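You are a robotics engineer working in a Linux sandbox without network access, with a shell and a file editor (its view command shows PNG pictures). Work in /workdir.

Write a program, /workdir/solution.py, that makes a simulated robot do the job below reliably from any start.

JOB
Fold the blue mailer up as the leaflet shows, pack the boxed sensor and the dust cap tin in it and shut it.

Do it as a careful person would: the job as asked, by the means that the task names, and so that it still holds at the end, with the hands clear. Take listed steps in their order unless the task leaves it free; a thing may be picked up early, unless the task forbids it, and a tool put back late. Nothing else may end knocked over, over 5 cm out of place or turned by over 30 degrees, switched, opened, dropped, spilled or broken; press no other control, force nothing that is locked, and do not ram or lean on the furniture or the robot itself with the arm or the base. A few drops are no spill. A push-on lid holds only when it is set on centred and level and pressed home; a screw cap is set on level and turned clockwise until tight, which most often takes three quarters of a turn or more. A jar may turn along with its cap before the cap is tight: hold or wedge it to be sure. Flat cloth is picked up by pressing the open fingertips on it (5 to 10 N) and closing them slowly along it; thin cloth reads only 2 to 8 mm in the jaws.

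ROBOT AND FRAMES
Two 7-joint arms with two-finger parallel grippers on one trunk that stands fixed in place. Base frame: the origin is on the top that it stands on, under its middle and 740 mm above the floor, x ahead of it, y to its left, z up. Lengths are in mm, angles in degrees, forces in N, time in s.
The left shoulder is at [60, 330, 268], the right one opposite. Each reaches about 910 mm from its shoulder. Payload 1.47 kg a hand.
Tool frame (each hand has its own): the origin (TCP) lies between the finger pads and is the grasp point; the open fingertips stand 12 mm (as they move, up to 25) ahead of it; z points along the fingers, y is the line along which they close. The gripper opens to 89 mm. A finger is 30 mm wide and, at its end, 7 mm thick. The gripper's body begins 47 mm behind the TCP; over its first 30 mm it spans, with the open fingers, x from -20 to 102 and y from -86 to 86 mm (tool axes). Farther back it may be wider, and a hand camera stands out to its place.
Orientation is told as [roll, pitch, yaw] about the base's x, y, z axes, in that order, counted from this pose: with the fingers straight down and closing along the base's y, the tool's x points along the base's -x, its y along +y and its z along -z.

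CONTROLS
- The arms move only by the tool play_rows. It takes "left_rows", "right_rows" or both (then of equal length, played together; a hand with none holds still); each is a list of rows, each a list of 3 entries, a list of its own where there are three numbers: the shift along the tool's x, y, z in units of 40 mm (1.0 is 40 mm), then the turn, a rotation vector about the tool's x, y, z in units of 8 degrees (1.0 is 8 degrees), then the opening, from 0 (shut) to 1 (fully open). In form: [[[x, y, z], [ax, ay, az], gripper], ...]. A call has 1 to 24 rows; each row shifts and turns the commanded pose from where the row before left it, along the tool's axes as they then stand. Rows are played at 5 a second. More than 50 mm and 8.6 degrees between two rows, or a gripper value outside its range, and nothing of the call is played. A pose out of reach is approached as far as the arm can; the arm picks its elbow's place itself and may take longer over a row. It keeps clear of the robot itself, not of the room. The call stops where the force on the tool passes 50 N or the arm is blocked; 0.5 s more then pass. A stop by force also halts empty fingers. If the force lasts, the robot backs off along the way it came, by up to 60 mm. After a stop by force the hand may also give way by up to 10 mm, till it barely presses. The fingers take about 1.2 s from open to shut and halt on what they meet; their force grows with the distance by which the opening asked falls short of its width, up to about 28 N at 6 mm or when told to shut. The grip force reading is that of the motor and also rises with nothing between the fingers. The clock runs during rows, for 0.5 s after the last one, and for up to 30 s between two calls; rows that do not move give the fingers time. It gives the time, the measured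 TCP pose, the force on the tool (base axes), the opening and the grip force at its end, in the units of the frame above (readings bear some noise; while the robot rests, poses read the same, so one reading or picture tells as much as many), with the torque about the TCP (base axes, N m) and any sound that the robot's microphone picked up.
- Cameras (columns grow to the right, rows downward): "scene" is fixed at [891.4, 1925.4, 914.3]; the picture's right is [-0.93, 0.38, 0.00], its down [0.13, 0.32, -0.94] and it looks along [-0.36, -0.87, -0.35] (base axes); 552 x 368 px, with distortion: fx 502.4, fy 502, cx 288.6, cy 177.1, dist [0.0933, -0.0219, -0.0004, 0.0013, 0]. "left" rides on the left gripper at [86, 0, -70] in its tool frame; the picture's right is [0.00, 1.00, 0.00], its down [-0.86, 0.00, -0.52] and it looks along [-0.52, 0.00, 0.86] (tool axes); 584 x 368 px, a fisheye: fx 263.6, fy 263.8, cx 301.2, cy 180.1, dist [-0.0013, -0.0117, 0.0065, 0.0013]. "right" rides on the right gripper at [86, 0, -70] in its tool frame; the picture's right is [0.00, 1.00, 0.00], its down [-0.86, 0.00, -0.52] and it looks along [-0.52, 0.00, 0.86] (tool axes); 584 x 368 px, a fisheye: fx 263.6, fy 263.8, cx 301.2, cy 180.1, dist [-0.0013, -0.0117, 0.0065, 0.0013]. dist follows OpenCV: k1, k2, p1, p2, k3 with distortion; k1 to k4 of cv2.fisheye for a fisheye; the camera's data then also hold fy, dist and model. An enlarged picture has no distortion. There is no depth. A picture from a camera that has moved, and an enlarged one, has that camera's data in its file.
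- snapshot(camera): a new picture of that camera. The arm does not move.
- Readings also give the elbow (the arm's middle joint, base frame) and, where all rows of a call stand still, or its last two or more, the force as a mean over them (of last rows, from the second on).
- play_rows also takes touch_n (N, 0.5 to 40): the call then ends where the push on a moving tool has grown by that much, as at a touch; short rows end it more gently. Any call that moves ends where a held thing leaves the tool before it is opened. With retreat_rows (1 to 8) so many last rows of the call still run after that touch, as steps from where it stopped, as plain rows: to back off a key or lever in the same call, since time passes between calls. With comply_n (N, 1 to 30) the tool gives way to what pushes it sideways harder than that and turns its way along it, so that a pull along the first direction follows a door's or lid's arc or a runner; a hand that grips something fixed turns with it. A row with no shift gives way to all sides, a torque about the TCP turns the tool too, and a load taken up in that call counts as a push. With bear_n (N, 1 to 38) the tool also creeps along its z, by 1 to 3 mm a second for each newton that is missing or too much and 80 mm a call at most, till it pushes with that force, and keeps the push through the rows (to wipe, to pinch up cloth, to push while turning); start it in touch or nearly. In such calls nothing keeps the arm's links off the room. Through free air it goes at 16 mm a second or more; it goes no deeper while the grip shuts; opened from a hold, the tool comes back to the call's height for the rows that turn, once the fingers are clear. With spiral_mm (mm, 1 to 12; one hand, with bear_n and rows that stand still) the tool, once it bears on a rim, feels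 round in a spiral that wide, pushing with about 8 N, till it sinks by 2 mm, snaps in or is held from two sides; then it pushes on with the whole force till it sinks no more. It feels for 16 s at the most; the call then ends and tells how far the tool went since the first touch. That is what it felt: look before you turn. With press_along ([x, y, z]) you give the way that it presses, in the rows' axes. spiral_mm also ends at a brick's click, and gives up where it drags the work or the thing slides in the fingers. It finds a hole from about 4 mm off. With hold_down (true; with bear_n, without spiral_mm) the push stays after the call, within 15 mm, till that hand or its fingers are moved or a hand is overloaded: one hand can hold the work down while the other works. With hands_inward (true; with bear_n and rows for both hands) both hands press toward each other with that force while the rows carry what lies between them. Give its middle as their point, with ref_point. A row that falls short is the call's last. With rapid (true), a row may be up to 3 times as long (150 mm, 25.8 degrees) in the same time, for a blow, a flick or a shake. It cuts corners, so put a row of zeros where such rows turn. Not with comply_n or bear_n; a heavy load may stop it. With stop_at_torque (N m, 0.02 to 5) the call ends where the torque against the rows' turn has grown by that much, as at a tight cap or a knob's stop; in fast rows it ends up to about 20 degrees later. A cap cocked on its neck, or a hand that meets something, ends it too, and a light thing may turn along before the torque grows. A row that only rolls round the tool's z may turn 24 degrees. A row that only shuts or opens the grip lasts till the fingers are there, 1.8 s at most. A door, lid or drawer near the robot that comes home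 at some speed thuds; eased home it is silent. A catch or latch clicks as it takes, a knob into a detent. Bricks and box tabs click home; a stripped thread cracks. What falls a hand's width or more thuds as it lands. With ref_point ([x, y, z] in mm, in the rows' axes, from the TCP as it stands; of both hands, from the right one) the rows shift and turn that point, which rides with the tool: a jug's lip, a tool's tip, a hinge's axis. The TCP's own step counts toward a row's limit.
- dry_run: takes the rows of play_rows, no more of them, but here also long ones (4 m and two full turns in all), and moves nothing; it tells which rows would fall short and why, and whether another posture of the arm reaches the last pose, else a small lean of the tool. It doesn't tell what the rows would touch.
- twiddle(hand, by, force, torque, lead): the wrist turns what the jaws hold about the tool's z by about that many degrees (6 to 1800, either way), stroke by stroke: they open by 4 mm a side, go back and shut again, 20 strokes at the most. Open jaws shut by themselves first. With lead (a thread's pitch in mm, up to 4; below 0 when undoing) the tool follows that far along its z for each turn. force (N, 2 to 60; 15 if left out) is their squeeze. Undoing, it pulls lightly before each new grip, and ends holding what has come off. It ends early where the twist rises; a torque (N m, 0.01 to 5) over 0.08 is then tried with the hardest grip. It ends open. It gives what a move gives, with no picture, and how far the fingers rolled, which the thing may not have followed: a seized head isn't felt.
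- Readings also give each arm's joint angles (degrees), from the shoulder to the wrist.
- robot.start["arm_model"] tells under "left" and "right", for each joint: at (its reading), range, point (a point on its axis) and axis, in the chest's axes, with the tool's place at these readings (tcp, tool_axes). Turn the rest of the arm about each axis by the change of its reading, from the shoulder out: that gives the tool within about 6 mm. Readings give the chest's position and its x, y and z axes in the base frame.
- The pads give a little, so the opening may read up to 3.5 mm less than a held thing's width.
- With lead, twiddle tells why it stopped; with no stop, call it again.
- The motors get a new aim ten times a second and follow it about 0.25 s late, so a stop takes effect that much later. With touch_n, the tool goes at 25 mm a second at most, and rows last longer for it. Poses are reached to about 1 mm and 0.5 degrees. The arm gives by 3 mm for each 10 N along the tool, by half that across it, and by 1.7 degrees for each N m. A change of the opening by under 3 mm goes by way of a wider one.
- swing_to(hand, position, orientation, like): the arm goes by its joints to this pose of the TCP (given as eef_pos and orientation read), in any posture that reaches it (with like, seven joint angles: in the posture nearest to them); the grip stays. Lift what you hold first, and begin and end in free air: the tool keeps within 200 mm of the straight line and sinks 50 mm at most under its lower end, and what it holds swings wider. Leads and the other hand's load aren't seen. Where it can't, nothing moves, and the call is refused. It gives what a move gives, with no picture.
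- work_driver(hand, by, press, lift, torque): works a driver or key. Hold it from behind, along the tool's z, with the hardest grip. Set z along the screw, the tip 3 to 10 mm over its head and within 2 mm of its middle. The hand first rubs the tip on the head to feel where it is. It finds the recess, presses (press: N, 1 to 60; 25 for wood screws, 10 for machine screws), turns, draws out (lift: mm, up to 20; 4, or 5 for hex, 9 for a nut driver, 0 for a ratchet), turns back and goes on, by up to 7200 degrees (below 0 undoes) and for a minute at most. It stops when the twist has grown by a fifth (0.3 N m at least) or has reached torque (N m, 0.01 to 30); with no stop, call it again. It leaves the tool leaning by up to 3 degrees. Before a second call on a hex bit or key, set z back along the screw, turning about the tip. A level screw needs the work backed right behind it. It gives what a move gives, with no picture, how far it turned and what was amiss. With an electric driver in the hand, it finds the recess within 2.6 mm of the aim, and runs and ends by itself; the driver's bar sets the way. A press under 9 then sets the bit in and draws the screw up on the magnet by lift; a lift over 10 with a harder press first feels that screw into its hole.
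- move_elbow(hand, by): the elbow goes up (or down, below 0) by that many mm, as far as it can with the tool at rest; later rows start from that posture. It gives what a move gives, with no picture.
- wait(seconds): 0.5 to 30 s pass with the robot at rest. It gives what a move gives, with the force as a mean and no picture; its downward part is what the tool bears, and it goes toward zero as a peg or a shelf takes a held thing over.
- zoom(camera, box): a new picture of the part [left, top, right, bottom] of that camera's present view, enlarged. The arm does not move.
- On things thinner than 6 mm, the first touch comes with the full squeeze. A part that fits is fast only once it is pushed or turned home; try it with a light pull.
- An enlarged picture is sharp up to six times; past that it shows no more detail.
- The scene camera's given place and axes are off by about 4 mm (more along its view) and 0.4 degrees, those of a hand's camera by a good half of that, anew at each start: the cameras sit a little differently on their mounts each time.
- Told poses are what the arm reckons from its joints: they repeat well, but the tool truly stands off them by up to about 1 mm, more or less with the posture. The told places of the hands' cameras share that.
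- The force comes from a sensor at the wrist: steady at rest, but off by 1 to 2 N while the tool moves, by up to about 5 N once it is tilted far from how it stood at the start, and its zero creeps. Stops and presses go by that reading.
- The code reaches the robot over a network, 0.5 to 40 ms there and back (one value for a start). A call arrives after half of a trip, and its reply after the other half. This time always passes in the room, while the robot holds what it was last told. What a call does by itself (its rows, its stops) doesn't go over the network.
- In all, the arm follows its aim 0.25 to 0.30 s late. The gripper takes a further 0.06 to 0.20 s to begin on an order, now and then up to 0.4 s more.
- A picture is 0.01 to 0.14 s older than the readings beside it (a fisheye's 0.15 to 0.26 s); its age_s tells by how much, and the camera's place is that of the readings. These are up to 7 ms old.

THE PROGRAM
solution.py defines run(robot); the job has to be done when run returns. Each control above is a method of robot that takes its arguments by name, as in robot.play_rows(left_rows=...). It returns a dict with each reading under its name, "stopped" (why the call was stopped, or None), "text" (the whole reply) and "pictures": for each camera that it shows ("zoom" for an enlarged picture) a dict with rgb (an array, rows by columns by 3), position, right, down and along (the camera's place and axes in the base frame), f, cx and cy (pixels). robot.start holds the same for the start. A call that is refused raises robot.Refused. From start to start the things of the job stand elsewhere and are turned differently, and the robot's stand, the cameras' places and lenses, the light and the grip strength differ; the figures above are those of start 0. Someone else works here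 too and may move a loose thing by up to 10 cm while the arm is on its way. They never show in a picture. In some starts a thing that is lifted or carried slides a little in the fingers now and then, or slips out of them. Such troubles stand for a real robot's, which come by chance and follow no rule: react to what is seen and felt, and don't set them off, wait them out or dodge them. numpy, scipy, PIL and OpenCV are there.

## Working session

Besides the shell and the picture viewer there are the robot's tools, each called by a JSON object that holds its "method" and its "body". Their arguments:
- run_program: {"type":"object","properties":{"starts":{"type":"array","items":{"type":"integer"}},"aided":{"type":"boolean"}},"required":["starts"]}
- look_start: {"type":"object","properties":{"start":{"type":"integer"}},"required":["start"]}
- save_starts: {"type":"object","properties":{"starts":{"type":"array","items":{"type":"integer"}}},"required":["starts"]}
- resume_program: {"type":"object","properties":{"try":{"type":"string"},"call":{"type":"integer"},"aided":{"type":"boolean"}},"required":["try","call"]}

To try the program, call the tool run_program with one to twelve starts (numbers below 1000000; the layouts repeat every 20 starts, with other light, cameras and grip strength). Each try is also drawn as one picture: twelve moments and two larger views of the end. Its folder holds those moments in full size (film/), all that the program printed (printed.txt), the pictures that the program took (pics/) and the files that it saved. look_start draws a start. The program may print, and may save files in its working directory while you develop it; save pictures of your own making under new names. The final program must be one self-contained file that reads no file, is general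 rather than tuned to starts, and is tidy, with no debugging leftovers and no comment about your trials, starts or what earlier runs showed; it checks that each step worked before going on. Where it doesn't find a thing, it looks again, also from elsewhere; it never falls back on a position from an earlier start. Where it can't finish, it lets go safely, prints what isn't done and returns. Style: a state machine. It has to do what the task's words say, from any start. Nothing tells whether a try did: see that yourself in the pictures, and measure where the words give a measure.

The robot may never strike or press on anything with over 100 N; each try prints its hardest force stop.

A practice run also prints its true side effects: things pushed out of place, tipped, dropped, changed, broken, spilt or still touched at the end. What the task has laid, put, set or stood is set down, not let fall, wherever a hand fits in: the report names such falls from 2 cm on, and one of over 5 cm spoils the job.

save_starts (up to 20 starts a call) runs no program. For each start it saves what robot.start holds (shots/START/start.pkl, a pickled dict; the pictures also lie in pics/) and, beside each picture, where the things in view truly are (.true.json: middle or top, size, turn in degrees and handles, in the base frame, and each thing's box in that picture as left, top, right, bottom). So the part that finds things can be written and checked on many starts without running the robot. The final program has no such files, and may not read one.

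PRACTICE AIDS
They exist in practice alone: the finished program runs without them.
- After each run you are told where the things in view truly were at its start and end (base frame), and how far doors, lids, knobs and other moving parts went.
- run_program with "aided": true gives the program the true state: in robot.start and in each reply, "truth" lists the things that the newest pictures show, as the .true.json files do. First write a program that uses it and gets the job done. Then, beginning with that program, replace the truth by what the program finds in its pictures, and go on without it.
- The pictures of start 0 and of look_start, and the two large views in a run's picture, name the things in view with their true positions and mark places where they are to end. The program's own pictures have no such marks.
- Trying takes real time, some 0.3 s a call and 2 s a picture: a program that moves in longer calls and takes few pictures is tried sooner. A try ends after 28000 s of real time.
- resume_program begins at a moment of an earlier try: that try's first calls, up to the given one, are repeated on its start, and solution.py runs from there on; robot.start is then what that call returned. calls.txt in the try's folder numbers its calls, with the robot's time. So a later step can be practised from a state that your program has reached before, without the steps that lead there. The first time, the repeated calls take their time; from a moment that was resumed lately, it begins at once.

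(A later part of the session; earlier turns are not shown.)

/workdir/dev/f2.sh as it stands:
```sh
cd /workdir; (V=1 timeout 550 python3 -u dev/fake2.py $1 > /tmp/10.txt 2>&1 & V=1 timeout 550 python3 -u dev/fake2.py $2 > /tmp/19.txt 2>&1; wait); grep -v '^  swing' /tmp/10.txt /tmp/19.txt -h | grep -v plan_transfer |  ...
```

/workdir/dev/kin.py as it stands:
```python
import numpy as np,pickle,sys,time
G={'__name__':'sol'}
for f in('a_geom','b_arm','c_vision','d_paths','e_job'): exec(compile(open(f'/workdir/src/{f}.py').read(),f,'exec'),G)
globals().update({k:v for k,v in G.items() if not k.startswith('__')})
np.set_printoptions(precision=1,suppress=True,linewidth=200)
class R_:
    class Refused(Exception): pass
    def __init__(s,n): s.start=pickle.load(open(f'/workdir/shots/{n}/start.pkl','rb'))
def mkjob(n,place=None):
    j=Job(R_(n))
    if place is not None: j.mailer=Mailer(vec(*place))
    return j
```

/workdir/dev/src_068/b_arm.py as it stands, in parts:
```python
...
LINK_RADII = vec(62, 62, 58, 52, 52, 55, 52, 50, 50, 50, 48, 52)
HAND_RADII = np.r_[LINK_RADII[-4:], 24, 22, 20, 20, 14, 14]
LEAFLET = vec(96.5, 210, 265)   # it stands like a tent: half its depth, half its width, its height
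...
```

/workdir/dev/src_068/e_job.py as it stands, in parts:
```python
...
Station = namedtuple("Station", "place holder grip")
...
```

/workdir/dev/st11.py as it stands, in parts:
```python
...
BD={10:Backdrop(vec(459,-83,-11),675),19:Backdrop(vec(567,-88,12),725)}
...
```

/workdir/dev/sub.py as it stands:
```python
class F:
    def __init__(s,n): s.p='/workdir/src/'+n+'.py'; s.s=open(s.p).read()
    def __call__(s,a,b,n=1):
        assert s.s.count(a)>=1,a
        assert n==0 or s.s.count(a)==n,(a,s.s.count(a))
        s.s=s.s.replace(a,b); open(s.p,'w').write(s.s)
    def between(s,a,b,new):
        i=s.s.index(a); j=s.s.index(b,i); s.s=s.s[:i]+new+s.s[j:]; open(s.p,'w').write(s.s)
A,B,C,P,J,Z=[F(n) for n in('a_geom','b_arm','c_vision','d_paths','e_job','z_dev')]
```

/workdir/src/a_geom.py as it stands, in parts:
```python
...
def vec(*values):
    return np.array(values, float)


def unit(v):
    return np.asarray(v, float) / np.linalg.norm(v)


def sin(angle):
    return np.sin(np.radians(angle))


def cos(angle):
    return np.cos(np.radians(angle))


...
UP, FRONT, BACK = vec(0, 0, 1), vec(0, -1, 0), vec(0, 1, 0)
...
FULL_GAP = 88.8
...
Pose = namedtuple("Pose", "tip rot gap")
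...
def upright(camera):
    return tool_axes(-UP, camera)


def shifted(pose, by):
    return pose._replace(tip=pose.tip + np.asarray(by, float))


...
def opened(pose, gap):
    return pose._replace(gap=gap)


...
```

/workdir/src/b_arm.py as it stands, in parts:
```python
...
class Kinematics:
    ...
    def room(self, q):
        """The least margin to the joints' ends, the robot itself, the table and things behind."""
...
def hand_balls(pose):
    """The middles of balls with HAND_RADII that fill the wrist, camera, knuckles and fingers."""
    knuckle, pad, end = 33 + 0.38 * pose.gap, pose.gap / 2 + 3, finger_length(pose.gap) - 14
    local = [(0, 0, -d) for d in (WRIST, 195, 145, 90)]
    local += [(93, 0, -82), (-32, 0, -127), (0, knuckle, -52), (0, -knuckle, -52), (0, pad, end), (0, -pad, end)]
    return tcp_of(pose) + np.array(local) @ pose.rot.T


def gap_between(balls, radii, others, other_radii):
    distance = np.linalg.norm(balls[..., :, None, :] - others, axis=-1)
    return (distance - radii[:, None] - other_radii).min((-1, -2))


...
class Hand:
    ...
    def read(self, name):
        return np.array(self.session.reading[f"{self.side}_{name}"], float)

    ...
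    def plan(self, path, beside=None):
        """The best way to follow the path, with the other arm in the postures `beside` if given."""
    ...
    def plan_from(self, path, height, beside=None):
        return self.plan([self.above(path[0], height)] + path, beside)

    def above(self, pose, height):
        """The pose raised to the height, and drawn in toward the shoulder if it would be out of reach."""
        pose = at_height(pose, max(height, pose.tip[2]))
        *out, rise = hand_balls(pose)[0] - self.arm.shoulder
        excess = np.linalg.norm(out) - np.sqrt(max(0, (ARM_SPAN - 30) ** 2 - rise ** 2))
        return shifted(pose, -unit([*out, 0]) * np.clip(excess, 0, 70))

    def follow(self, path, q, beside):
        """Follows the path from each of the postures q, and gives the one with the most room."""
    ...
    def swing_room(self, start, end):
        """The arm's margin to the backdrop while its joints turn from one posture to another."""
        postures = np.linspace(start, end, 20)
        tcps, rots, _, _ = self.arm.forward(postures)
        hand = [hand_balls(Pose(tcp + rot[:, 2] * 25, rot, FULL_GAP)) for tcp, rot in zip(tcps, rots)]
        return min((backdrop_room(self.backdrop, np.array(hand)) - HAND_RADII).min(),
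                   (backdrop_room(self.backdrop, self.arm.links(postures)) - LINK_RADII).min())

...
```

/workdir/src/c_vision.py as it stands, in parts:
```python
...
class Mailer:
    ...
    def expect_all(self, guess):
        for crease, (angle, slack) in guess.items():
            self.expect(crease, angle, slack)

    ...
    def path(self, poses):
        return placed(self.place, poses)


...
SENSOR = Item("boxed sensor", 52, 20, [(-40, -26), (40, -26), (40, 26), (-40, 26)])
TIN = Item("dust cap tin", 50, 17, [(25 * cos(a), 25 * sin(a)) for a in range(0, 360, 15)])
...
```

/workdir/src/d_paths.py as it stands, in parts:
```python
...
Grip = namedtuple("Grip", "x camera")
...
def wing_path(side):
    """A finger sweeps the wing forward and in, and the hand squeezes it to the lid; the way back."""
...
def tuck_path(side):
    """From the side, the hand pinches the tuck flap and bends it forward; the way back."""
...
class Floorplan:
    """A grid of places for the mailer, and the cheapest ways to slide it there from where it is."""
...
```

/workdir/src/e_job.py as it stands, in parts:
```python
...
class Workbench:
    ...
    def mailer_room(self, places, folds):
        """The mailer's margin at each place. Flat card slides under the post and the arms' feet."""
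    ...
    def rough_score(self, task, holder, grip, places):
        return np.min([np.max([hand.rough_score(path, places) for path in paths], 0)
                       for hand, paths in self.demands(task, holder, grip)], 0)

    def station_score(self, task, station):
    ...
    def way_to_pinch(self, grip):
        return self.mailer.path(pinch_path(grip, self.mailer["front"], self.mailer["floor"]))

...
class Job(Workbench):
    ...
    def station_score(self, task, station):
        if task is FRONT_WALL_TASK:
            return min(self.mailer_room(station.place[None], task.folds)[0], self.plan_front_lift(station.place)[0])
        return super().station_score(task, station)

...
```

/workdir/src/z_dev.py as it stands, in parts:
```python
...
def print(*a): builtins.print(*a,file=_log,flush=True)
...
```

```bash
cd /workdir && sed -n 200,375p src/c_vision.py
```

```text
        return np.array([read_pixels(v.maps[material], v.project(points)) for v in self.views])

    def bare(self):
        """The cells where some view shows the table's wood, which is yellower than the floor's."""
        near = (abs(self.cells - vec(200, 0)) < vec(100, 400)).all(-1)
        bare = np.zeros(near.shape, bool)
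        for layer in self.layers("yellow", 0):
            wood = layer[near & (layer > 0.2)]
            if len(wood) > 100:
                bare |= cv2.medianBlur(layer, 5) > np.median(wood) - 0.08
        return bare

    def overlap(self, layer, outlines, yaw):
        """For a shape laid with its origin on each cell, the mean of the layer under it."""
        corners = [np.array(o) @ rot_z(yaw)[:2, :2].T / self.CELL for o in outlines]
        reach = int(max(abs(c).max() for c in corners)) + 1
        stencil = np.zeros((2 * reach + 1,) * 2, "f")
        for c in corners:
            cv2.fillPoly(stencil, [np.round((c + reach) * 16).astype(np.int32)], 1, shift=4)
        return cv2.filter2D(layer, -1, stencil / stencil.sum(), borderType=cv2.BORDER_CONSTANT)

    def peak(self, score_at, yaws):
        scores = np.array([score_at(yaw) for yaw in yaws])
        k, row, column = np.unravel_index(scores.argmax(), scores.shape)
        return np.r_[self.cells[row, column], yaws[k]], scores.max()

    def seek_blank(self):
        card = self.layers("card", CARD).mean(0)
        outlines = [panel.outline for panel in PANELS.values()]
        return self.peak(lambda yaw: self.overlap(card, outlines, yaw), range(0, 360, 6))

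    def far_edge(self, beyond):
        """The x at which the table's wood ends."""
        wood, ahead = self.bare().sum(0), self.cells[0, :-4, 0]
        return ahead[np.argmax((wood[:-4] - wood[4:]) * (ahead > beyond))]

    def seek_leaflet(self):
        """Its paper hides the table's wood, which shows in front of it and at both of its ends."""
        def box(x0, x1, y0, y1):
            return [(x0, y0), (x1, y0), (x1, y1), (x0, y1)]

        depth, width, _ = LEAFLET
        foot, front = box(-depth, -30, -width, width), box(-depth - 24, -depth, -width, width)
        ends = [box(-depth, -60, end * width, end * (width + 24)) for end in (1, -1)]
        wood = self.bare().astype("f")
        white = (1 - wood) * self.layers("white", 0).max(0)
        paper = np.maximum(white, (1 - wood) * self.layers("card", 0).max(0))

        def score_at(yaw):
            hidden = self.overlap(paper, [foot], yaw) * ramp(self.overlap(white, [foot], yaw), 0.1, 0.3)
            return hidden * self.overlap(wood, [front], yaw) * (1 + self.overlap(wood, ends, yaw)) / 2

        return self.peak(score_at, np.arange(-45, 46, 1.5))

    def seek_item(self, item):
        if item is TIN:
            red = self.layers("tin", TIN.height).max(0)
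            around = np.array(TIN.outline) * 2.2
            return self.peak(lambda yaw: self.overlap(red, [TIN.outline], yaw)
                             - 0.5 * self.overlap(red, [around], yaw), [0])
        pairs = list(zip(self.layers("band", SENSOR.height), self.layers("white", SENSOR.height)))
        return self.peak(lambda yaw: np.max([np.sqrt(abs(self.overlap(band, [SENSOR_BAND], yaw)
                                                         * self.overlap(white, [SENSOR_LABEL], yaw)))
                                             for band, white in pairs], 0), range(0, 360, 10))


def climb(score, start, steps, halvings):
    """Pattern search for the greatest score."""
    point, best = np.array(start, float), score(start)
    for scale in 0.5 ** np.arange(halvings + 1):
        for _ in range(6):
            before = best
            for step in np.diag(steps * scale)[steps > 0]:
                for trial in (point + step, point - step):
                    value = score(trial)
                    if value > best:
                        point, best = trial, value
                        break
            if best == before:
                break
    return point, best


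def fit_item(view, item, guess, foot=0.0):
    """The item's place, and the share of its outline that has its colour."""
    def solid(place, outline, heights):
        points = to_base(place, [(x, y, foot + z) for x, y in outline for z in heights])
        return view.cover([cv2.convexHull(view.project(points).astype("f"))[:, 0]])

    def parts(place):
        body = solid(place, item.outline, (0, item.height))
        if item is TIN:
            return [("tin", body)]
        return [("carton", body), ("band", solid(place, SENSOR_BAND, (item.height,)))]

    def score(place):
        return sum(view.total(kind, mask) - 0.45 * cv2.countNonZero(mask) for kind, mask in parts(place))

    place, _ = climb(score, guess, vec(6, 6, 0 if item is TIN else 8), 4)
    return place, min(cv2.mean(view.maps[kind], mask)[0] for kind, mask in parts(place))


def silhouette_edges(view, shape, reach):
    """Outline points on the silhouette, and where the picture has the card's edge near them."""
    rots = panel_frames(shape)[0][OUTLINE_PANEL]
    sight = np.einsum("nji,nj->ni", rots, view.eye() - on_panels(shape, OUTLINE, OUTLINE_PANEL))
    cut_seen = np.sign((np.cross(OUTLINE_WAY, UP) * sight).sum(1))
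    local = OUTLINE - UP * (cut_seen * np.sign(sight[:, 2]) * CARD / 2)[:, None]
    pixels = view.project(on_panels(shape, local, OUTLINE_PANEL))
    way = view.project(on_panels(shape, local + OUTLINE_WAY, OUTLINE_PANEL)) - pixels
    normals = way[:, ::-1] * vec(1, -1) / (np.linalg.norm(way, axis=1, keepdims=True) + 1e-9)

    def across(image, offsets):
        return read_pixels(image, pixels[:, None] + normals[:, None] * offsets[:, None])

    covered = across(view.silhouette(shape).astype("f"), vec(-4, -2, 2.5, 5))
    outward = covered[:, :2].mean(1) - covered[:, 2:].mean(1)
    normals *= np.sign(outward)[:, None]
    offsets = np.arange(-reach - 3, reach + 3.1, 0.5)
    blueness, card = across(view.blueness, offsets), across(view.maps["card"], offsets)
    fall = blueness[:, :-4] - blueness[:, 4:]
    valid = (card[:, :-12] > 0.6) & (card[:, 12:] < -0.4)
    best = np.argmax(fall[:, 4:-4] * valid * (1 - 0.3 * abs(offsets[6:-6]) / reach), 1)
    window = best[:, None] + np.arange(9)
    weights = np.maximum(np.take_along_axis(fall, window, 1), 0) ** 2 + 1e-6
    found = (weights * offsets[2:-2][window]).sum(1) / weights.sum(1)
    in_sight = (abs(outward) > 0.8) & ((abs(card) > 0.4).mean(1) > 0.7)
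    keep = in_sight & valid.any(1)
    edges = pixels + normals * found[:, None]
    return local[keep], OUTLINE_PANEL[keep], edges[keep], normals[keep], in_sight.sum()


Fit = namedtuple("Fit", "shape doubt agreement overlap")


def fit_mailer(views, shape, spread, hands=()):
    """Fits the shape to the views' edges, and with it the camera mounts of the given hands.

    spread is how unsure each entry of the shape was. The result tells how unsure they are now,
    which share of the silhouette in sight lies on an edge, and how much card it covers.
    """
    prior = np.r_[shape, np.zeros(6 * len(hands))]
    spread = np.r_[spread, [2.3, 2.3, 2.3, 0.25, 0.25, 0.25] * len(hands)]
    free, count = np.flatnonzero(spread), len(shape)

    def overlap(trial):
        unlikely = ((trial - shape)[spread[:count] > 0] / spread[:count][spread[:count] > 0]) ** 2
        return sum(v.total("card", v.silhouette(trial)) for v in views) - 10 * unlikely.sum()

    def misses(values):
        for i, hand in enumerate(hands):
            hand.mount_error = values[count + 6 * i:count + 6 * i + 6]
        return np.concatenate([((view.project(on_panels(values[:count], local, owners)) - edges)
                                * normals).sum(1)
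                               for view, (local, owners, edges, normals, _) in zip(views, matches)])

    values = prior.copy()
    values[:3], _ = climb(lambda place: overlap(np.r_[place, shape[3:]]), shape[:3], spread[:3], 2)
    values[:count], _ = climb(overlap, values[:count], np.minimum(spread[:count], 6), 1)
    for reach in (8, 6, 4, 3, 3, 2):
        matches = [silhouette_edges(view, values[:count], reach) for view in views]
        for _ in range(2):
            nudged = np.array([misses(values + 0.01 * step) for step in np.eye(len(values))[free]])
            miss = misses(values)
            slope = (nudged - miss) / 0.01
            weights = 0.5 / (1 + (miss / (0.3 * reach)) ** 2) ** 2
            covariance = np.linalg.inv((slope * weights) @ slope.T + np.diag(spread[free] ** -2))
            values[free] -= covariance @ (slope @ (weights * miss)
                                          + (values - prior)[free] / spread[free] ** 2)
    doubt = np.zeros(len(values))
    doubt[free] = np.sqrt(np.diag(covariance))
    in_sight = sum(match[-1] for match in matches)
    return Fit(values[:count], doubt[:count], (abs(misses(values)) < 1.3).sum() / (in_sight + 5),
               sum(view.total("card", view.silhouette(values[:count])) for view in views))
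```

```bash
cd /workdir && cat > dev/st13.py <<'EOF'
exec(open('/workdir/dev/st11.py').read().split("if __name__")[0])
n=int(sys.argv[1]); which=sys.argv[2]
j=mkjob(n,(305,350,324)); j.items={SENSOR.name:vec(270,-370,0),TIN.name:vec(280,-450,0)}
for h in j.hands: h.backdrop=BD[n]
j.mailer.expect_all({'front':(88,0),'back':(88,0)})
T=SIDE_TASKS[-1]
PL=Floorplan.PLACES; room=j.mailer_room(PL,T.folds); PL=PL[room>5]; room=room[room>5]
t0=time.time()
for side,grip in T.holds:
    b=np.minimum(room,j.rough_score(T,getattr(j,side),grip,PL)); idx=np.flatnonzero(b>3)
    print(side,len(idx),np.unique(PL[idx,2],return_counts=True))
    out=[]
    for i in idx[np.random.RandomState(0).permutation(len(idx))[:260]]:
        out.append((round(j.station_score(T,Station(PL[i],side,grip))),round(b[i]),PL[i].tolist()))
    for o in sorted(out,reverse=True)[:14]: print('  ',o)
    print(round(time.time()-t0),'s')
EOF
(timeout 500 python3 dev/st13.py 10 s > /tmp/10.txt & timeout 500 python3 dev/st13.py 19 s > /tmp/19.txt; wait); cat /tmp/10.txt /tmp/19.txt
```

```text
left 2 (array([60.]), array([2]))
   (-99, 6, [300.0, 260.0, 60.0])
   (-99, 5, [280.0, 260.0, 60.0])
0 s
right 94 (array([ 45., 225., 240., 255., 270., 285., 300., 315.]), array([ 2,  2, 20, 32, 21,  6, 10,  1]))
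   (-3, 18, [220.0, 80.0, 240.0])
   (-3, 11, [300.0, 220.0, 255.0])
   (-3, 11, [300.0, 180.0, 255.0])
   (-3, 11, [240.0, 120.0, 240.0])
   (-3, 9, [280.0, 200.0, 270.0])
   (-3, 7, [240.0, 160.0, 240.0])
   (-3, 5, [180.0, 120.0, 225.0])
   (-4, 22, [300.0, 220.0, 270.0])
   (-4, 13, [320.0, 240.0, 270.0])
   (-4, 12, [200.0, 80.0, 240.0])
   (-4, 10, [320.0, 360.0, 285.0])
   (-4, 8, [360.0, 360.0, 285.0])
   (-4, 7, [360.0, 360.0, 300.0])
   (-4, 7, [200.0, 120.0, 225.0])
13 s
left 46 (array([ 45.,  60.,  75.,  90., 105., 120., 135., 210., 225., 285.]), array([ 6, 11,  8,  5,  1,  5,  5,  1,  2,  2]))
   (13, 14, [160.0, -120.0, 135.0])
   (8, 9, [140.0, -120.0, 135.0])
   (5, 6, [140.0, 40.0, 135.0])
   (5, 5, [260.0, -100.0, 105.0])
   (4, 5, [120.0, 60.0, 135.0])
   (3, 3, [120.0, -120.0, 135.0])
   (1, 6, [40.0, -160.0, 210.0])
   (0, 4, [200.0, -60.0, 120.0])
   (-3, 5, [180.0, -80.0, 120.0])
   (-6, 6, [300.0, 260.0, 75.0])
   (-8, 9, [80.0, -120.0, 225.0])
   (-9, 8, [280.0, 280.0, 75.0])
   (-10, 12, [300.0, 280.0, 75.0])
   (-20, 9, [180.0, -100.0, 120.0])
6 s
right 315 (array([ 45.,  60.,  90., 210., 225., 240., 255., 270., 285., 300., 315.]), array([ 8,  1,  2,  1,  9, 55, 90, 65, 37, 39,  8]))
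   (13, 25, [380.0, -280.0, 300.0])
   (13, 17, [380.0, -260.0, 300.0])
   (13, 17, [360.0, -280.0, 300.0])
   (13, 13, [360.0, -260.0, 300.0])
   (11, 24, [400.0, -280.0, 300.0])
   (9, 9, [380.0, -240.0, 300.0])
   (7, 12, [400.0, -320.0, 300.0])
   (7, 7, [360.0, -300.0, 300.0])
   (4, 4, [360.0, -240.0, 300.0])
   (-2, 25, [260.0, 120.0, 240.0])
   (-2, 21, [320.0, 180.0, 270.0])
   (-2, 13, [360.0, 340.0, 300.0])
   (-3, 25, [240.0, 120.0, 240.0])
   (-3, 25, [220.0, 80.0, 240.0])
43 s
```

```bash
cd /workdir && python3 - <<'EOF'
exec(open('/workdir/dev/sub.py').read())
B('''                score = np.minimum(score, gap_between(balls, radii, others, np.tile(LINK_RADII, len(beside))) - 25)
''','''                gap = gap_between(balls, radii, others, np.tile(LINK_RADII, len(beside)))
                score = np.minimum(score, np.clip(gap / 3, gap - 25, np.maximum(gap, gap - 25)))
''')
B('np.clip(gap / 3, gap - 25, np.maximum(gap, gap - 25))','np.clip(gap / 3, gap - 25, gap)')
EOF
bash dev/f2.sh 10 19 | grep -v drag
```

```text
#### start 10
== find the things t 54 cpu 0.8 [  44. -161. -167.]
== make room t 143 cpu 19.4 [  44. -161. -167.]
    seek_station ('front wall', Station(place=([280., 280.,   0.]), holder='left', grip=Grip(x=0, camera=1)), 24)
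== raise the front wall t 415 cpu 37.5 [  62.7 -183.8 -246.2]
    seek_station ('set', Station(place=([160.,  80., 135.]), holder='left', grip=Grip(x=-40, camera=-1)), 22)
    carry ('left', (45, -1), 11, ([ 108.9,   20. , -268.3]))
    carry ('left', (-40, -1), 4, ([ 160.,   80., -225.]))
== set the front wall t 466 cpu 10.7 [ 160.   80. -225.]
    seek_station ('back wall', Station(place=([305., 350., 324.]), holder='right', grip=Grip(x=55, camera=-1)), 11)
    carry ('left', (-45, -1), 10, ([ 257.8,  277.8, -345. ]))
    carry ('right', (55, -1), 4, ([ 305.,  350., -396.]))
== raise the back wall t 582 cpu 16.3 [ 305.  350. -396.]
    seek_station ('side -1', Station(place=([215., 100., 240.]), holder='right', grip=Grip(x=55, camera=1)), 5)
    carry ('left', (45, 1), 4, ([ 320. ,  371.1, -450. ]))
  WARN call 481 t 607 left {'room': -27} ['fold_ears', 'bring_to', 'let_go']
  WARN call 485 t 609 left {'room': -31} ['bring_to', 'pinch', 'go', 'travel']
    carry ('left', (-45, -1), 3, ([ 320. ,  320. , -478.3]))
    carry ('left', (-45, -1), 11, ([ 215.,  100., -480.]))
  WARN call 519 t 640 left {'room': -38} ['fold_ears', 'bring_to', 'let_go']
  WARN call 523 t 642 left {'room': -40} ['pinch', 'go', 'stand_back', 'travel']
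    carry ('right', (55, 1), 1, ([ 215.,  100., -480.]))
== fold the left ears t 688 cpu 23.0 [ 215.  100. -480.]
  WARN call 564 t 711 left {'ik': -1, 'arms': -3} ['lock_side', 'seat_tabs']
  WARN call 565 t 712 left {'arms': -1} ['lock_side', 'seat_tabs']
== lock the left wall t 726 cpu 0.2 [ 215.  100. -480.]
    seek_station ('side 1', Station(place=([290., 230.,  90.]), holder='right', grip=Grip(x=-55, camera=-1)), 14)
    carry ('left', (-45, -1), 10, ([ 290.,  230., -630.]))
    carry ('right', (-55, -1), 1, ([ 290.,  230., -630.]))
== fold the right ears t 805 cpu 15.4 [ 290.  230. -630.]
== lock the right wall t 835 cpu 0.1 [ 290.  230. -630.]
    seek_station ('pack', Station(place=([260.,  80.,  30.]), holder='right', grip=Grip(x=-55, camera=-1)), 25)
    carry ('right', (-45, 1), 7, ([ 260.,   80., -690.]))
    carry ('right', (-55, -1), 1, ([ 260.,   80., -690.]))
== pack the sensor t 915 cpu 9.8 [ 260.   80. -690.]
== pack the tin t 939 cpu 1.9 [ 260.   80. -690.]
    seek_station ('lid 1', Station(place=([360., 280., 225.]), holder='left', grip=Grip(x=0, camera=-1)), 21)
    carry ('right', (45, -1), 11, ([ 360.,  280., -855.]))
  WARN call 775 t 968 right {'sh': -1} ['fold_wing', 'bring_to', 'let_go']
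  WARN call 779 t 970 right {'sh': -6} ['pinch', 'go', 'stand_back', 'travel']
    carry ('left', (0, -1), 1, ([ 360.,  280., -855.]))
== fold the right wing t 1006 cpu 21.6 [ 360.  280. -855.]
    seek_station ('lid -1', Station(place=([340., 380.,  90.]), holder='left', grip=Grip(x=0, camera=1)), 18)
    carry ('left', (-45, -1), 9, ([ 340.,  380., -990.]))
    carry ('left', (0, 1), 1, ([ 340.,  380., -990.]))
   at ['fold_tuck:957', 'go:118', 'travel:298', 'detour:326']
Could not fold the tuck flap: the right hand has no way round the leaflet.
    carry ('left', (0, 1), 1, ([ 340.,  380., -990.]))
   at ['fold_tuck:957', 'go:118', 'travel:298', 'detour:326']
Could not fold the tuck flap: the right hand has no way round the leaflet.
Not done: fold the tuck flap, fold the left wing, check the flaps, shut the lid.
t 1067 calls 866 swings 32 warns 8 cpu 176
#### start 19
== find the things t 51 cpu 0.6 [  97. -155. -104.]
== make room t 93 cpu 0.8 [  97. -155. -104.]
    seek_station ('front wall', Station(place=([240., 100.,  30.]), holder='left', grip=Grip(x=0, camera=1)), 23)
== raise the front wall t 477 cpu 35.9 [239.1 100.5  21.3]
    seek_station ('set', Station(place=([240.,  40., 135.]), holder='left', grip=Grip(x=40, camera=-1)), 24)
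    carry ('left', (40, -1), 8, ([240.,  40., 135.]))
== set the front wall t 516 cpu 8.4 [240.  40. 135.]
    seek_station ('back wall', Station(place=([320., 340., 315.]), holder='right', grip=Grip(x=55, camera=-1)), 15)
    carry ('right', (45, 1), 15, ([320., 340., -45.]))
    carry ('right', (55, -1), 1, ([320., 340., -45.]))
== raise the back wall t 642 cpu 14.2 [320. 340. -45.]
    seek_station ('side -1', Station(place=([245.,  80., 237.]), holder='right', grip=Grip(x=55, camera=1)), 5)
    carry ('right', (45, -1), 14, ([ 245.,   80., -123.]))
    carry ('right', (55, 1), 1, ([ 245.,   80., -123.]))
== fold the left ears t 711 cpu 31.6 [ 245.   80. -123.]
  WARN call 594 t 734 left {'ik': -1, 'arms': -3} ['lock_side', 'seat_tabs']
  WARN call 595 t 736 left {'arms': -1} ['lock_side', 'seat_tabs']
== lock the left wall t 750 cpu 0.2 [ 245.   80. -123.]
    seek_station ('side 1', Station(place=([275., 100.,  75.]), holder='right', grip=Grip(x=-55, camera=-1)), 13)
    carry ('right', (-55, -1), 11, ([ 275.,  100., -285.]))
== fold the right ears t 810 cpu 20.6 [ 275.  100. -285.]
== lock the right wall t 840 cpu 0.1 [ 275.  100. -285.]
    seek_station ('pack', Station(place=([260.,  80.,  90.]), holder='right', grip=Grip(x=-55, camera=-1)), 25)
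    carry ('right', (-55, -1), 1, ([ 260.,   80., -270.]))
== pack the sensor t 892 cpu 7.4 [ 260.   80. -270.]
== pack the tin t 917 cpu 0.5 [ 260.   80. -270.]
    seek_station ('lid 1', Station(place=([280., 100.,  30.]), holder='right', grip=Grip(x=0, camera=-1)), 21)
    carry ('right', (-45, 1), 4, ([ 280.,  100., -330.]))
    carry ('right', (0, -1), 1, ([ 280.,  100., -330.]))
== fold the right wing t 970 cpu 19.8 [ 280.  100. -330.]
    seek_station ('lid -1', Station(place=([280., 160., 120.]), holder='left', grip=Grip(x=0, camera=1)), 19)
    carry ('left', (0, 1), 6, ([ 280.,  160., -240.]))
b_arm:354: UserWarning: Gimbal lock detected. Setting third angle to zero since it is not possible to uniquely determine all angles.
== fold the tuck flap t 1018 cpu 25.2 [ 280.  160. -240.]
== fold the left wing t 1034 cpu 0.1 [ 280.  160. -240.]
    seek_station ('shut', Station(place=([340., 220., 120.]), holder='left', grip=Grip(x=0, camera=1)), 20)
    carry ('left', (0, 1), 4, ([ 340.,  220., -240.]))
== check the flaps t 1061 cpu 9.3 [ 340.  220. -240.]
== shut the lid t 1123 cpu 0.8 [ 341.7  221.  -240. ]
The mailer is folded, packed and shut.
t 1123 calls 887 swings 20 warns 2 cpu 176
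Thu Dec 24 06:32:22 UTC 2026
```

```bash
cd /workdir && python3 - <<'EOF'
exec(open('/workdir/dev/sub.py').read())
B.between('''            lift = UP * max(0, LEAFLET[2] + 60''','''        exits = ''','''            lowest, out = (balls[:, 2] - HAND_RADII).min(), (balls[0] - self.arm.foot) * vec(1, 1, 0)
            return [shifted(pose, UP * max(0, height - lowest) - unit(out) * max(0, np.linalg.norm(out) - span))
                    for height, span in ((420, 400), (325, 430), (325, 520), (220, 400), (220, 520), (0, 400),
                                         (0, ARM_SPAN))]

''')
EOF
(V=1 timeout 550 python3 -u dev/fake2.py 10 > /tmp/10.txt 2>&1 & timeout 550 python3 -u dev/fake2.py 0 1 2 3 4 5 6 7 12 14 > /tmp/19.txt 2>&1; wait); grep -v '^  swing' /tmp/10.txt | grep -v plan_transfer | sed 's/array//g' | tail -15 | cut -c1-200; cut -c1-160 /tmp/19.txt
```

```text
    carry ('right', (45, -1), 11, ([ 360.,  280., -855.]))
  WARN call 775 t 984 right {'sh': -1} ['fold_wing', 'bring_to', 'let_go']
  WARN call 779 t 986 right {'sh': -6} ['pinch', 'go', 'stand_back', 'travel']
    carry ('left', (0, -1), 1, ([ 360.,  280., -855.]))
== fold the right wing t 1022 cpu 22.8 [ 360.  280. -855.]
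    seek_station ('lid -1', Station(place=([340., 380.,  90.]), holder='left', grip=Grip(x=0, camera=1)), 18)
    carry ('left', (-45, -1), 9, ([ 340.,  380., -990.]))
    carry ('left', (0, 1), 1, ([ 340.,  380., -990.]))
   at ['fold_tuck:957', 'go:118', 'travel:298', 'detour:326']
Could not fold the tuck flap: the right hand has no way round the leaflet.
    carry ('left', (0, 1), 1, ([ 340.,  380., -990.]))
   at ['fold_tuck:957', 'go:118', 'travel:298', 'detour:326']
Could not fold the tuck flap: the right hand has no way round the leaflet.
Not done: fold the tuck flap, fold the left wing, check the flaps, shut the lid.
t 1085 calls 866 swings 32 warns 8 cpu 187
#### start 0
b_arm:354: UserWarning: Gimbal lock detected. Setting third angle to zero since it is not possible to uniquely determine all angles.
The mailer is folded, packed and shut.
t 639 calls 430 swings 15 warns 0 cpu 6
#### start 1
The mailer is folded, packed and shut.
t 663 calls 452 swings 16 warns 0 cpu 6
#### start 2
The mailer is folded, packed and shut.
t 717 calls 493 swings 18 warns 0 cpu 6
#### start 3
The mailer is folded, packed and shut.
t 651 calls 435 swings 18 warns 0 cpu 5
#### start 4
The mailer is folded, packed and shut.
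t 650 calls 431 swings 14 warns 0 cpu 8
#### start 5
The mailer is folded, packed and shut.
t 641 calls 431 swings 15 warns 0 cpu 7
#### start 6
The mailer is folded, packed and shut.
t 636 calls 431 swings 15 warns 0 cpu 5
#### start 7
  WARN call 113 t 146 right {'ik': -1} ['pinch', 'go', 'stand_back', 'travel']
The mailer is folded, packed and shut.
t 653 calls 433 swings 15 warns 1 cpu 5
#### start 12
The mailer is folded, packed and shut.
t 717 calls 494 swings 19 warns 0 cpu 6
#### start 14
The mailer is folded, packed and shut.
t 728 calls 495 swings 21 warns 0 cpu 10
```

```bash
cd /workdir && cat src/z_dev.py; cat dev/brief.sh; cat dev/vt.py; ls runs | tail -8
```

```text
# ======== dev hooks
import builtins,pickle,time,traceback,os,copy
np.set_printoptions(precision=1,suppress=True,linewidth=250)
_log=open('log.txt','w'); _T0=time.time(); D={'calls':0,'truth':{},'fresh':[],'looks':0,'job':None}
LAYOUTS=[(199,81,126),(243,254,331),(223,203,41),(244,224,113),(285,76,58),(261,89,79),(211,130,90),(326,239,129),(257,184,118),(229,176,104),(44,-161,193),(221,192,100),(272,335,100),(205,85,107),(147,163,59),(201,207,108),(284,242,88),(172,144,102),(216,234,89),(97,-155,256)]
def print(*a): builtins.print(*a,file=_log,flush=True)
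TN={'floor':'FLOOR','front':'front wall','back':'back wall','lid':'lid','tuck':'tuck flap'}
for _s,_n in(('-','left'),('+','right')):
    TN.update({'front ear'+_s:_n+' front ear','back ear'+_s:_n+' back ear','outer'+_s:_n+' outer wall','top'+_s:_n+' wall top','inner'+_s:_n+' inner wall','wing'+_s:_n+' lid wing'})
def _short(c): return 'FL' if c=='floor' else ''.join(w[0] for w in c.split())+(c[-1] if c[-1] in'+-' else '')
_call=Session.call
def call(s,control,**kw):
    try: r=_call(s,control,**kw); D['calls']+=1
    except s.robot.Refused as e:
        print('    refused',control,str(e)[:100],kw.get('hand'),np.round(kw.get('position',[0])),np.round(kw.get('like',[0]))); raise
    if 'truth' in r and control=='snapshot':
        tr=r['truth']; tr=tr.get('things',tr) if isinstance(tr,dict) else tr
        for t in tr: n=t['name'].replace('blue mailer ',''); D['truth'][n]=t; D['fresh'].append(n)
    where=lambda:'/'.join(f.name for f in traceback.extract_stack()[:-2] if f.name not in('call','play','move','run','work','<module>','step','f','_run_code','_run_module_as_main'))[-60:]
    if r.get('stopped') and not('touch_n' in kw): print('    STOP',r['t'],r['stopped'][:70],where())
    if 'out of reach' in r.get('text',''): print('    REACH',r['t'],where(),[l[:200] for l in r['text'].split('\n') if 'reach' in l],[np.round(r[h+'_joint angles']) for h in('left','right') if h+'_rows' in kw],[np.round(r[h+'_eef_pos']) for h in('left','right') if h+'_rows' in kw])
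    m=re.search(r'heard:(.*)',r.get('text',''))
    if m: print('    heard',r['t'],m.group(1)[:60])
    if WATCH and control=='play_rows' and any(w in where() for w in WATCH):
        Rz=rot_z(D['job'].mailer.place[2]); print(f"    t{r['t']} n{len(kw.get('left_rows') or kw.get('right_rows'))}",*[f"{h[0]} F{(np.array(r[h+'_force'])@Rz).round()} p{to_local(D['job'].mailer.place,r[h+'_eef_pos'])} g{r[h+'_finger_gap']} q{np.round(r[h+'_joint angles']) if h in JOINTS else ''}" for h in('left','right')])
    if VERBOSE==2 and control!='snapshot': print(f"    {control} t{r['t']} L{np.round(r['left_force'])} z{r['left_eef_pos'][2]} R{np.round(r['right_force'])} z{r['right_eef_pos'][2]}",where()[-28:],[l[:150] for l in r['text'].split('\n') if 'bear' in l or 'push' in l or 'press' in l])
    elif control=='play_rows':
        h='left' if 'left_rows' in kw else 'right'; F=np.array(r[h+'_force'])
        if VERBOSE or (np.linalg.norm(F)>32 and 'bear_n' not in kw): print(f"    {h[0]} t{r['t']} F{F.round()} gap{r[h+'_finger_gap']}",where())
    return r
Session.call=call
_snap=Workbench.snap
def snap(s,hands=None): D['fresh']=[]; return _snap(s,hands)
Workbench.snap=snap
def tplace(n): t=D['truth'][n]; return vec(*t['centre'][:2],t['yaw'])
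_fit=fit_mailer
def fit_mailer(views,shape,spread,hands=()):
    f=_fit(views,shape,spread,hands); D['looks']+=1; j=D['job']; T=D['truth']; fr=D['fresh']
    e=''
    if 'blue mailer' in fr or 'inside' in fr:
        if 'blue mailer' in fr:
            p=tplace('blue mailer'); e=f"err{np.r_[to_local(p,(*f.shape[:2],0))[:2],wrap(f.shape[2]-p[2])]}"+(f" tilt{T['blue mailer']['tilt']}" if T['blue mailer'].get('tilt') else '')
    seen=D.setdefault('seen',{}); cur={c:(a,T[TN[c]]['now'] if TN[c] in fr else seen.get(c,(0,0))[1]) for c,a in zip(CREASES,f.shape[3:])}
    ch={c:v for c,v in cur.items() if abs(v[0]-seen.get(c,(0,0))[0])>4 or abs(v[1]-seen.get(c,(0,0))[1])>2}; seen.update(ch)
    ang=' '.join(f"{_short(c)}{a:.0f}/{t:.0f}" if TN[c] in fr else f"{_short(c)}{a:.0f}" for c,(a,t) in ch.items())
    print(f"  L{D['looks']} t{j.session.reading['t']:.0f} {f.shape[:3].round()} {e} ag{f.agreement:.2f} o{f.overlap:.0f} d{f.doubt[:2].max():.1f} {ang}")
    pickle.dump(([(v.hand.side,v.picture,v.tool,v.hand.mount_error) for v in views],shape,spread,f.shape,{n:T[n] for n in fr}),open(f"look{D['looks']}.pkl",'wb'))
    return f
_fi=fit_item
def fit_item(view,item,guess,foot=0.0):
    p,sh=_fi(view,item,guess,foot); t=D['truth'].get(item.name) if item.name in D['fresh'] else None
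    print(f"  item {item.name} {p.round()} share{sh:.2f}",f"err{(p-tplace(item.name))[:2]} z{t['centre'][2]} tilt{t['tilt']}" if t else '',f"in box {to_local(D['job'].mailer.place,(*p[:2],0))[:2]}" if foot else ''); return p,sh
def peek(tag):
    j=D['job']; D['fresh']=[]; j.session.call('snapshot',camera='scene'); T=D['truth']; fr=D['fresh']
    b=f"{tplace('blue mailer').round()}" if 'blue mailer' in fr else ''
    last=D.setdefault('last',{}); now={c:T[TN[c]]['now'] for c in CREASES if TN[c] in fr}; ch={c:a for c,a in now.items() if abs(a-last.get(c,0))>1.5}; last.update(ch)
    if 'blue mailer' in fr and T['blue mailer'].get('tilt'): b+=f" tilt{T['blue mailer']['tilt']}"
    if b==last.get('b'): b=''
    else: last['b']=b
    print(f"   <{tag}> t{j.session.reading['t']:.0f} {b}",' '.join(f"{_short(c)}{a:.0f}" for c,a in ch.items()))
def _peeked(fn):
    def f(h,*a,**k):
        c=traceback.extract_stack()[-2]
        how=INJECT.get(D.get('layout'))
        if how and not D.get('inj') and fn.__name__=='move' and how[0] in c.line:
            D['inj']=1; fn(h,list(a[0])[:how[1]],*a[1:],**k); print('    INJECTED',how); raise Trouble('injected')
        if c.name in PEEK and fn.__name__=='move' and any(w in c.line for w in SPLIT):
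            path=list(a[0]); k.pop('touch_n',0) if 'NOTOUCH' in SPLIT else 0
            for i,p in enumerate(path):
                kk=dict(k)
                if i<len(path)-1: kk.pop('rest',0)
                r=fn(h,[p],*a[1:],**kk); peek(f"{c.line[10:24]}#{i} F{(h.read('force')@rot_z(D['job'].mailer.place[2])).round()} O{(h.other.read('force')@rot_z(D['job'].mailer.place[2])).round()} g{h.measured.gap:.0f}")
                if r: break
            return r
        r=fn(h,*a,**k)
        if c.name in PEEK: peek(f"{c.line[5:34]} F{(h.read('force')@rot_z(D['job'].mailer.place[2])).round()} O{(h.other.read('force')@rot_z(D['job'].mailer.place[2])).round()} g{h.measured.gap:.0f} z{h.measured.tip[2]:.0f}")
        return r
    return f
Hand.move=_peeked(Hand.move); Hand.press_down=_peeked(Hand.press_down); Hand.bear=_peeked(Hand.bear)
_travel=Hand.travel
def travel(h,path,height):
    if VERBOSE: 
        p=h.plan([opened(at_height(path[0],max(height,path[0].tip[2])),h.gap)]+list(path),h.other.posture); print('    travel',h.side,h.pose.tip,h.posture[0].round(),'->',path[0].tip,round(p.score),None if p.postures is None else p.postures[0].round())
    _travel(h,path,height)
    if VERBOSE: print('    arrived',h.posture[0].round())
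Hand.travel=travel
def _wrap_state(name,fn):
    def step(job,*a):
        print(f"== {name} call{D['calls']} t{job.session.reading['t']} real{time.time()-_T0:.0f}")
        if not FAKE:
            s=job.session; keep=s.robot; s.robot=None; v=job.views; job.views=[]; rd=s.reading; s.reading={k:x for k,x in rd.items() if k not in('pictures','truth')}
            save_state(job,name); s.robot=keep; job.views=v; s.reading=rd
        if name in STOP_AT: raise SystemExit
        if name=='make room': D.setdefault('layout',int(np.argmin(np.linalg.norm(np.array(LAYOUTS)-job.mailer.place,axis=1))))
        return fn(job,*a)
    return step
class _P(pickle.Pickler):
    def persistent_id(s,o): return o.__name__ if isinstance(o,type) and globals().get(o.__name__) is o and o.__module__==__name__ else None
class _U(pickle.Unpickler):
    def persistent_load(s,n): return globals()[n]
def save_state(job,name):
    with open(f"state{D['calls']}.pkl",'wb') as f: _P(f).dump((job,name))
for _n,(_f,_a,_x) in list(STATES.items()): STATES[_n]=(_wrap_state(_n,_f),_a,_x)
def run(robot):
    if 'arm_model' in robot.start and not RESUME: job,state=Job(robot),'find the things'
    else:
        opts=[(_U(open(f'/workdir/runs/{r}/state{n}.pkl','rb')).load(),n) for r,n in RESUME]
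        (job,state),D['calls']=min(opts,key=lambda o:abs(o[0][0].session.reading['t']-robot.start['t'])); job.session.robot=robot; job.__dict__.setdefault('front_rest',89); job.retry=0; job.mailer.shape=job.mailer.shape if len(job.mailer.slack)==len(CREASES) else np.insert(job.mailer.shape,3,0); job.mailer.slack=job.mailer.slack if len(job.mailer.slack)==len(CREASES) else np.insert(job.mailer.slack,0,0); [h.__dict__.setdefault('backdrop',None) for h in job.hands]; job.__dict__.setdefault('stations',{}); [h.arm.__dict__.setdefault('shoulder',h.arm.foot+UP*268) for h in job.hands]
    D['job']=job
    try: work(job,state)
    except SystemExit: pass
    except Exception: print(traceback.format_exc())
    print('end t',job.session.reading['t'],'real',round(time.time()-_T0))
#!/bin/bash
# usage: brief.sh 040
cd /workdir; for d in runs/$1_*; do echo "#### $d"; awk '/^==/{st=$0; next} /^  L[0-9]/{next} /^  item/{next} /heard/{next} /held thing left/{next} {if(st!=""){print st; st=""}; print}' $d/log.txt | cut -c1-${2:-200}; done
import pickle,time,types,os
os.chdir('/workdir')
for f in('a_geom','b_arm','c_vision'): exec(open(f'src/{f}.py').read())
np.set_printoptions(precision=1,suppress=True,linewidth=200)
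class H:
    def __init__(s): s.mount_error=np.zeros(6)
def mk(hands,side,pic,rot):
    h=hands[side]; h.measured=Pose(None,rot,0); return View(h,pic)
def overlay(v,shape,k=1):
    im=cv2.resize(v.picture['rgb'],None,fx=k,fy=k,interpolation=cv2.INTER_CUBIC)
    for p in v.project(on_panels(shape,OUTLINE,OUTLINE_PANEL)): cv2.circle(im,tuple(((p+.5)*k-.5).round().astype(int).tolist()),0,(255,255,0),-1)
    for p in silhouette_edges(v,shape,2)[2]: cv2.circle(im,tuple(((p+.5)*k-.5).round().astype(int).tolist()),1,(0,255,0),-1)
    return im
068_start54
069_start0
069_start10
069_start12
069_start19
069_start30
069_start39
070_start10
```

```bash
cd /workdir && cat > /tmp/t.py <<'EOF'
exec(open('/workdir/dev/st11.py').read().split("if __name__")[0])
j=mkjob(10,(340,380,90))
for h in j.hands: h.backdrop=BD[10]
j.mailer.expect_all({'front':(88,0),'back':(88,0)})
h=j.right; L=j.left
pl=L.plan_from(j.way_to_pinch(Grip(0,1)),j.clear_height); beside=pl.postures[-1:]
rest=Pose(vec(290,-480,340),upright((cos(20),-sin(20),0)),FULL_GAP); q=h.plan([rest]).postures[:1]
fold,back=map(j.mailer.path,tuck_path(-1)); path=fold+back+j.mailer.path(sum(wing_path(-1),[]))
work=[opened(h.above(path[0],j.clear_height),88.8)]+path
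print(j.clear_height,work[0].tip,hand_balls(work[0])[0],h.plan(work,beside).score,h.plan(work,beside).postures[0],q)
def gates(h,pose):
    balls=hand_balls(pose); lowest,out=(balls[:,2]-HAND_RADII).min(),(balls[0]-h.arm.foot)*vec(1,1,0)
    return [shifted(pose,UP*max(0,height-lowest)-unit(out)*max(0,np.linalg.norm(out)-span)) for height,span in((420,400),(325,430),(325,520),(220,400),(220,520),(0,400),(0,700))]
E=[h.follow([rest,g],q,beside) for g in gates(h,rest)]; print([round(e.score) for e in E])
for g in gates(h,work[0]):
    p=h.plan([g]+work,beside); print(g.tip,round(p.score),p.postures[0] if p.postures is not None else None,[round(h.swing_room(e.postures[-1],p.postures[0])) for e in E if e.postures is not None and p.postures is not None])
EOF
python3 /tmp/t.py
```

```text
298.9674439593552 [286.7 230.  299. ] [286.7 -29.4 299. ] 15.750396421511358 [ 40.7  26.9  11.  129.8 -42.7 -68.8  12. ] [[-33.9 -39.4   0.4 130.4   0.3  89.  -13.5]]
[25, 25, 25, 25, 25, 25, 25]
[286.7 230.  474. ] 19 [ 24.9   7.   23.6 119.  -58.5 -51.1  41.9] [-2, 14, 14, 14, 14, 14, 14]
[286.7 230.  379. ] 13 [ 49.8  15.4  -0.8 127.2 -47.4 -62.8  26.7] [-16, 5, 5, 5, 5, 5, 5]
[286.7 230.  379. ] 13 [ 49.8  15.4  -0.8 127.2 -47.4 -62.8  26.7] [-16, 5, 5, 5, 5, 5, 5]
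[286.7 230.  299. ] 16 [ 40.7  26.9  11.  129.8 -42.7 -68.8  12. ] [-27, -2, -2, -2, -2, -2, -2]
[286.7 230.  299. ] 16 [ 40.7  26.9  11.  129.8 -42.7 -68.8  12. ] [-27, -2, -2, -2, -2, -2, -2]
[286.7 230.  299. ] 16 [ 40.7  26.9  11.  129.8 -42.7 -68.8  12. ] [-27, -2, -2, -2, -2, -2, -2]
[286.7 230.  299. ] 16 [ 40.7  26.9  11.  129.8 -42.7 -68.8  12. ] [-27, -2, -2, -2, -2, -2, -2]
```

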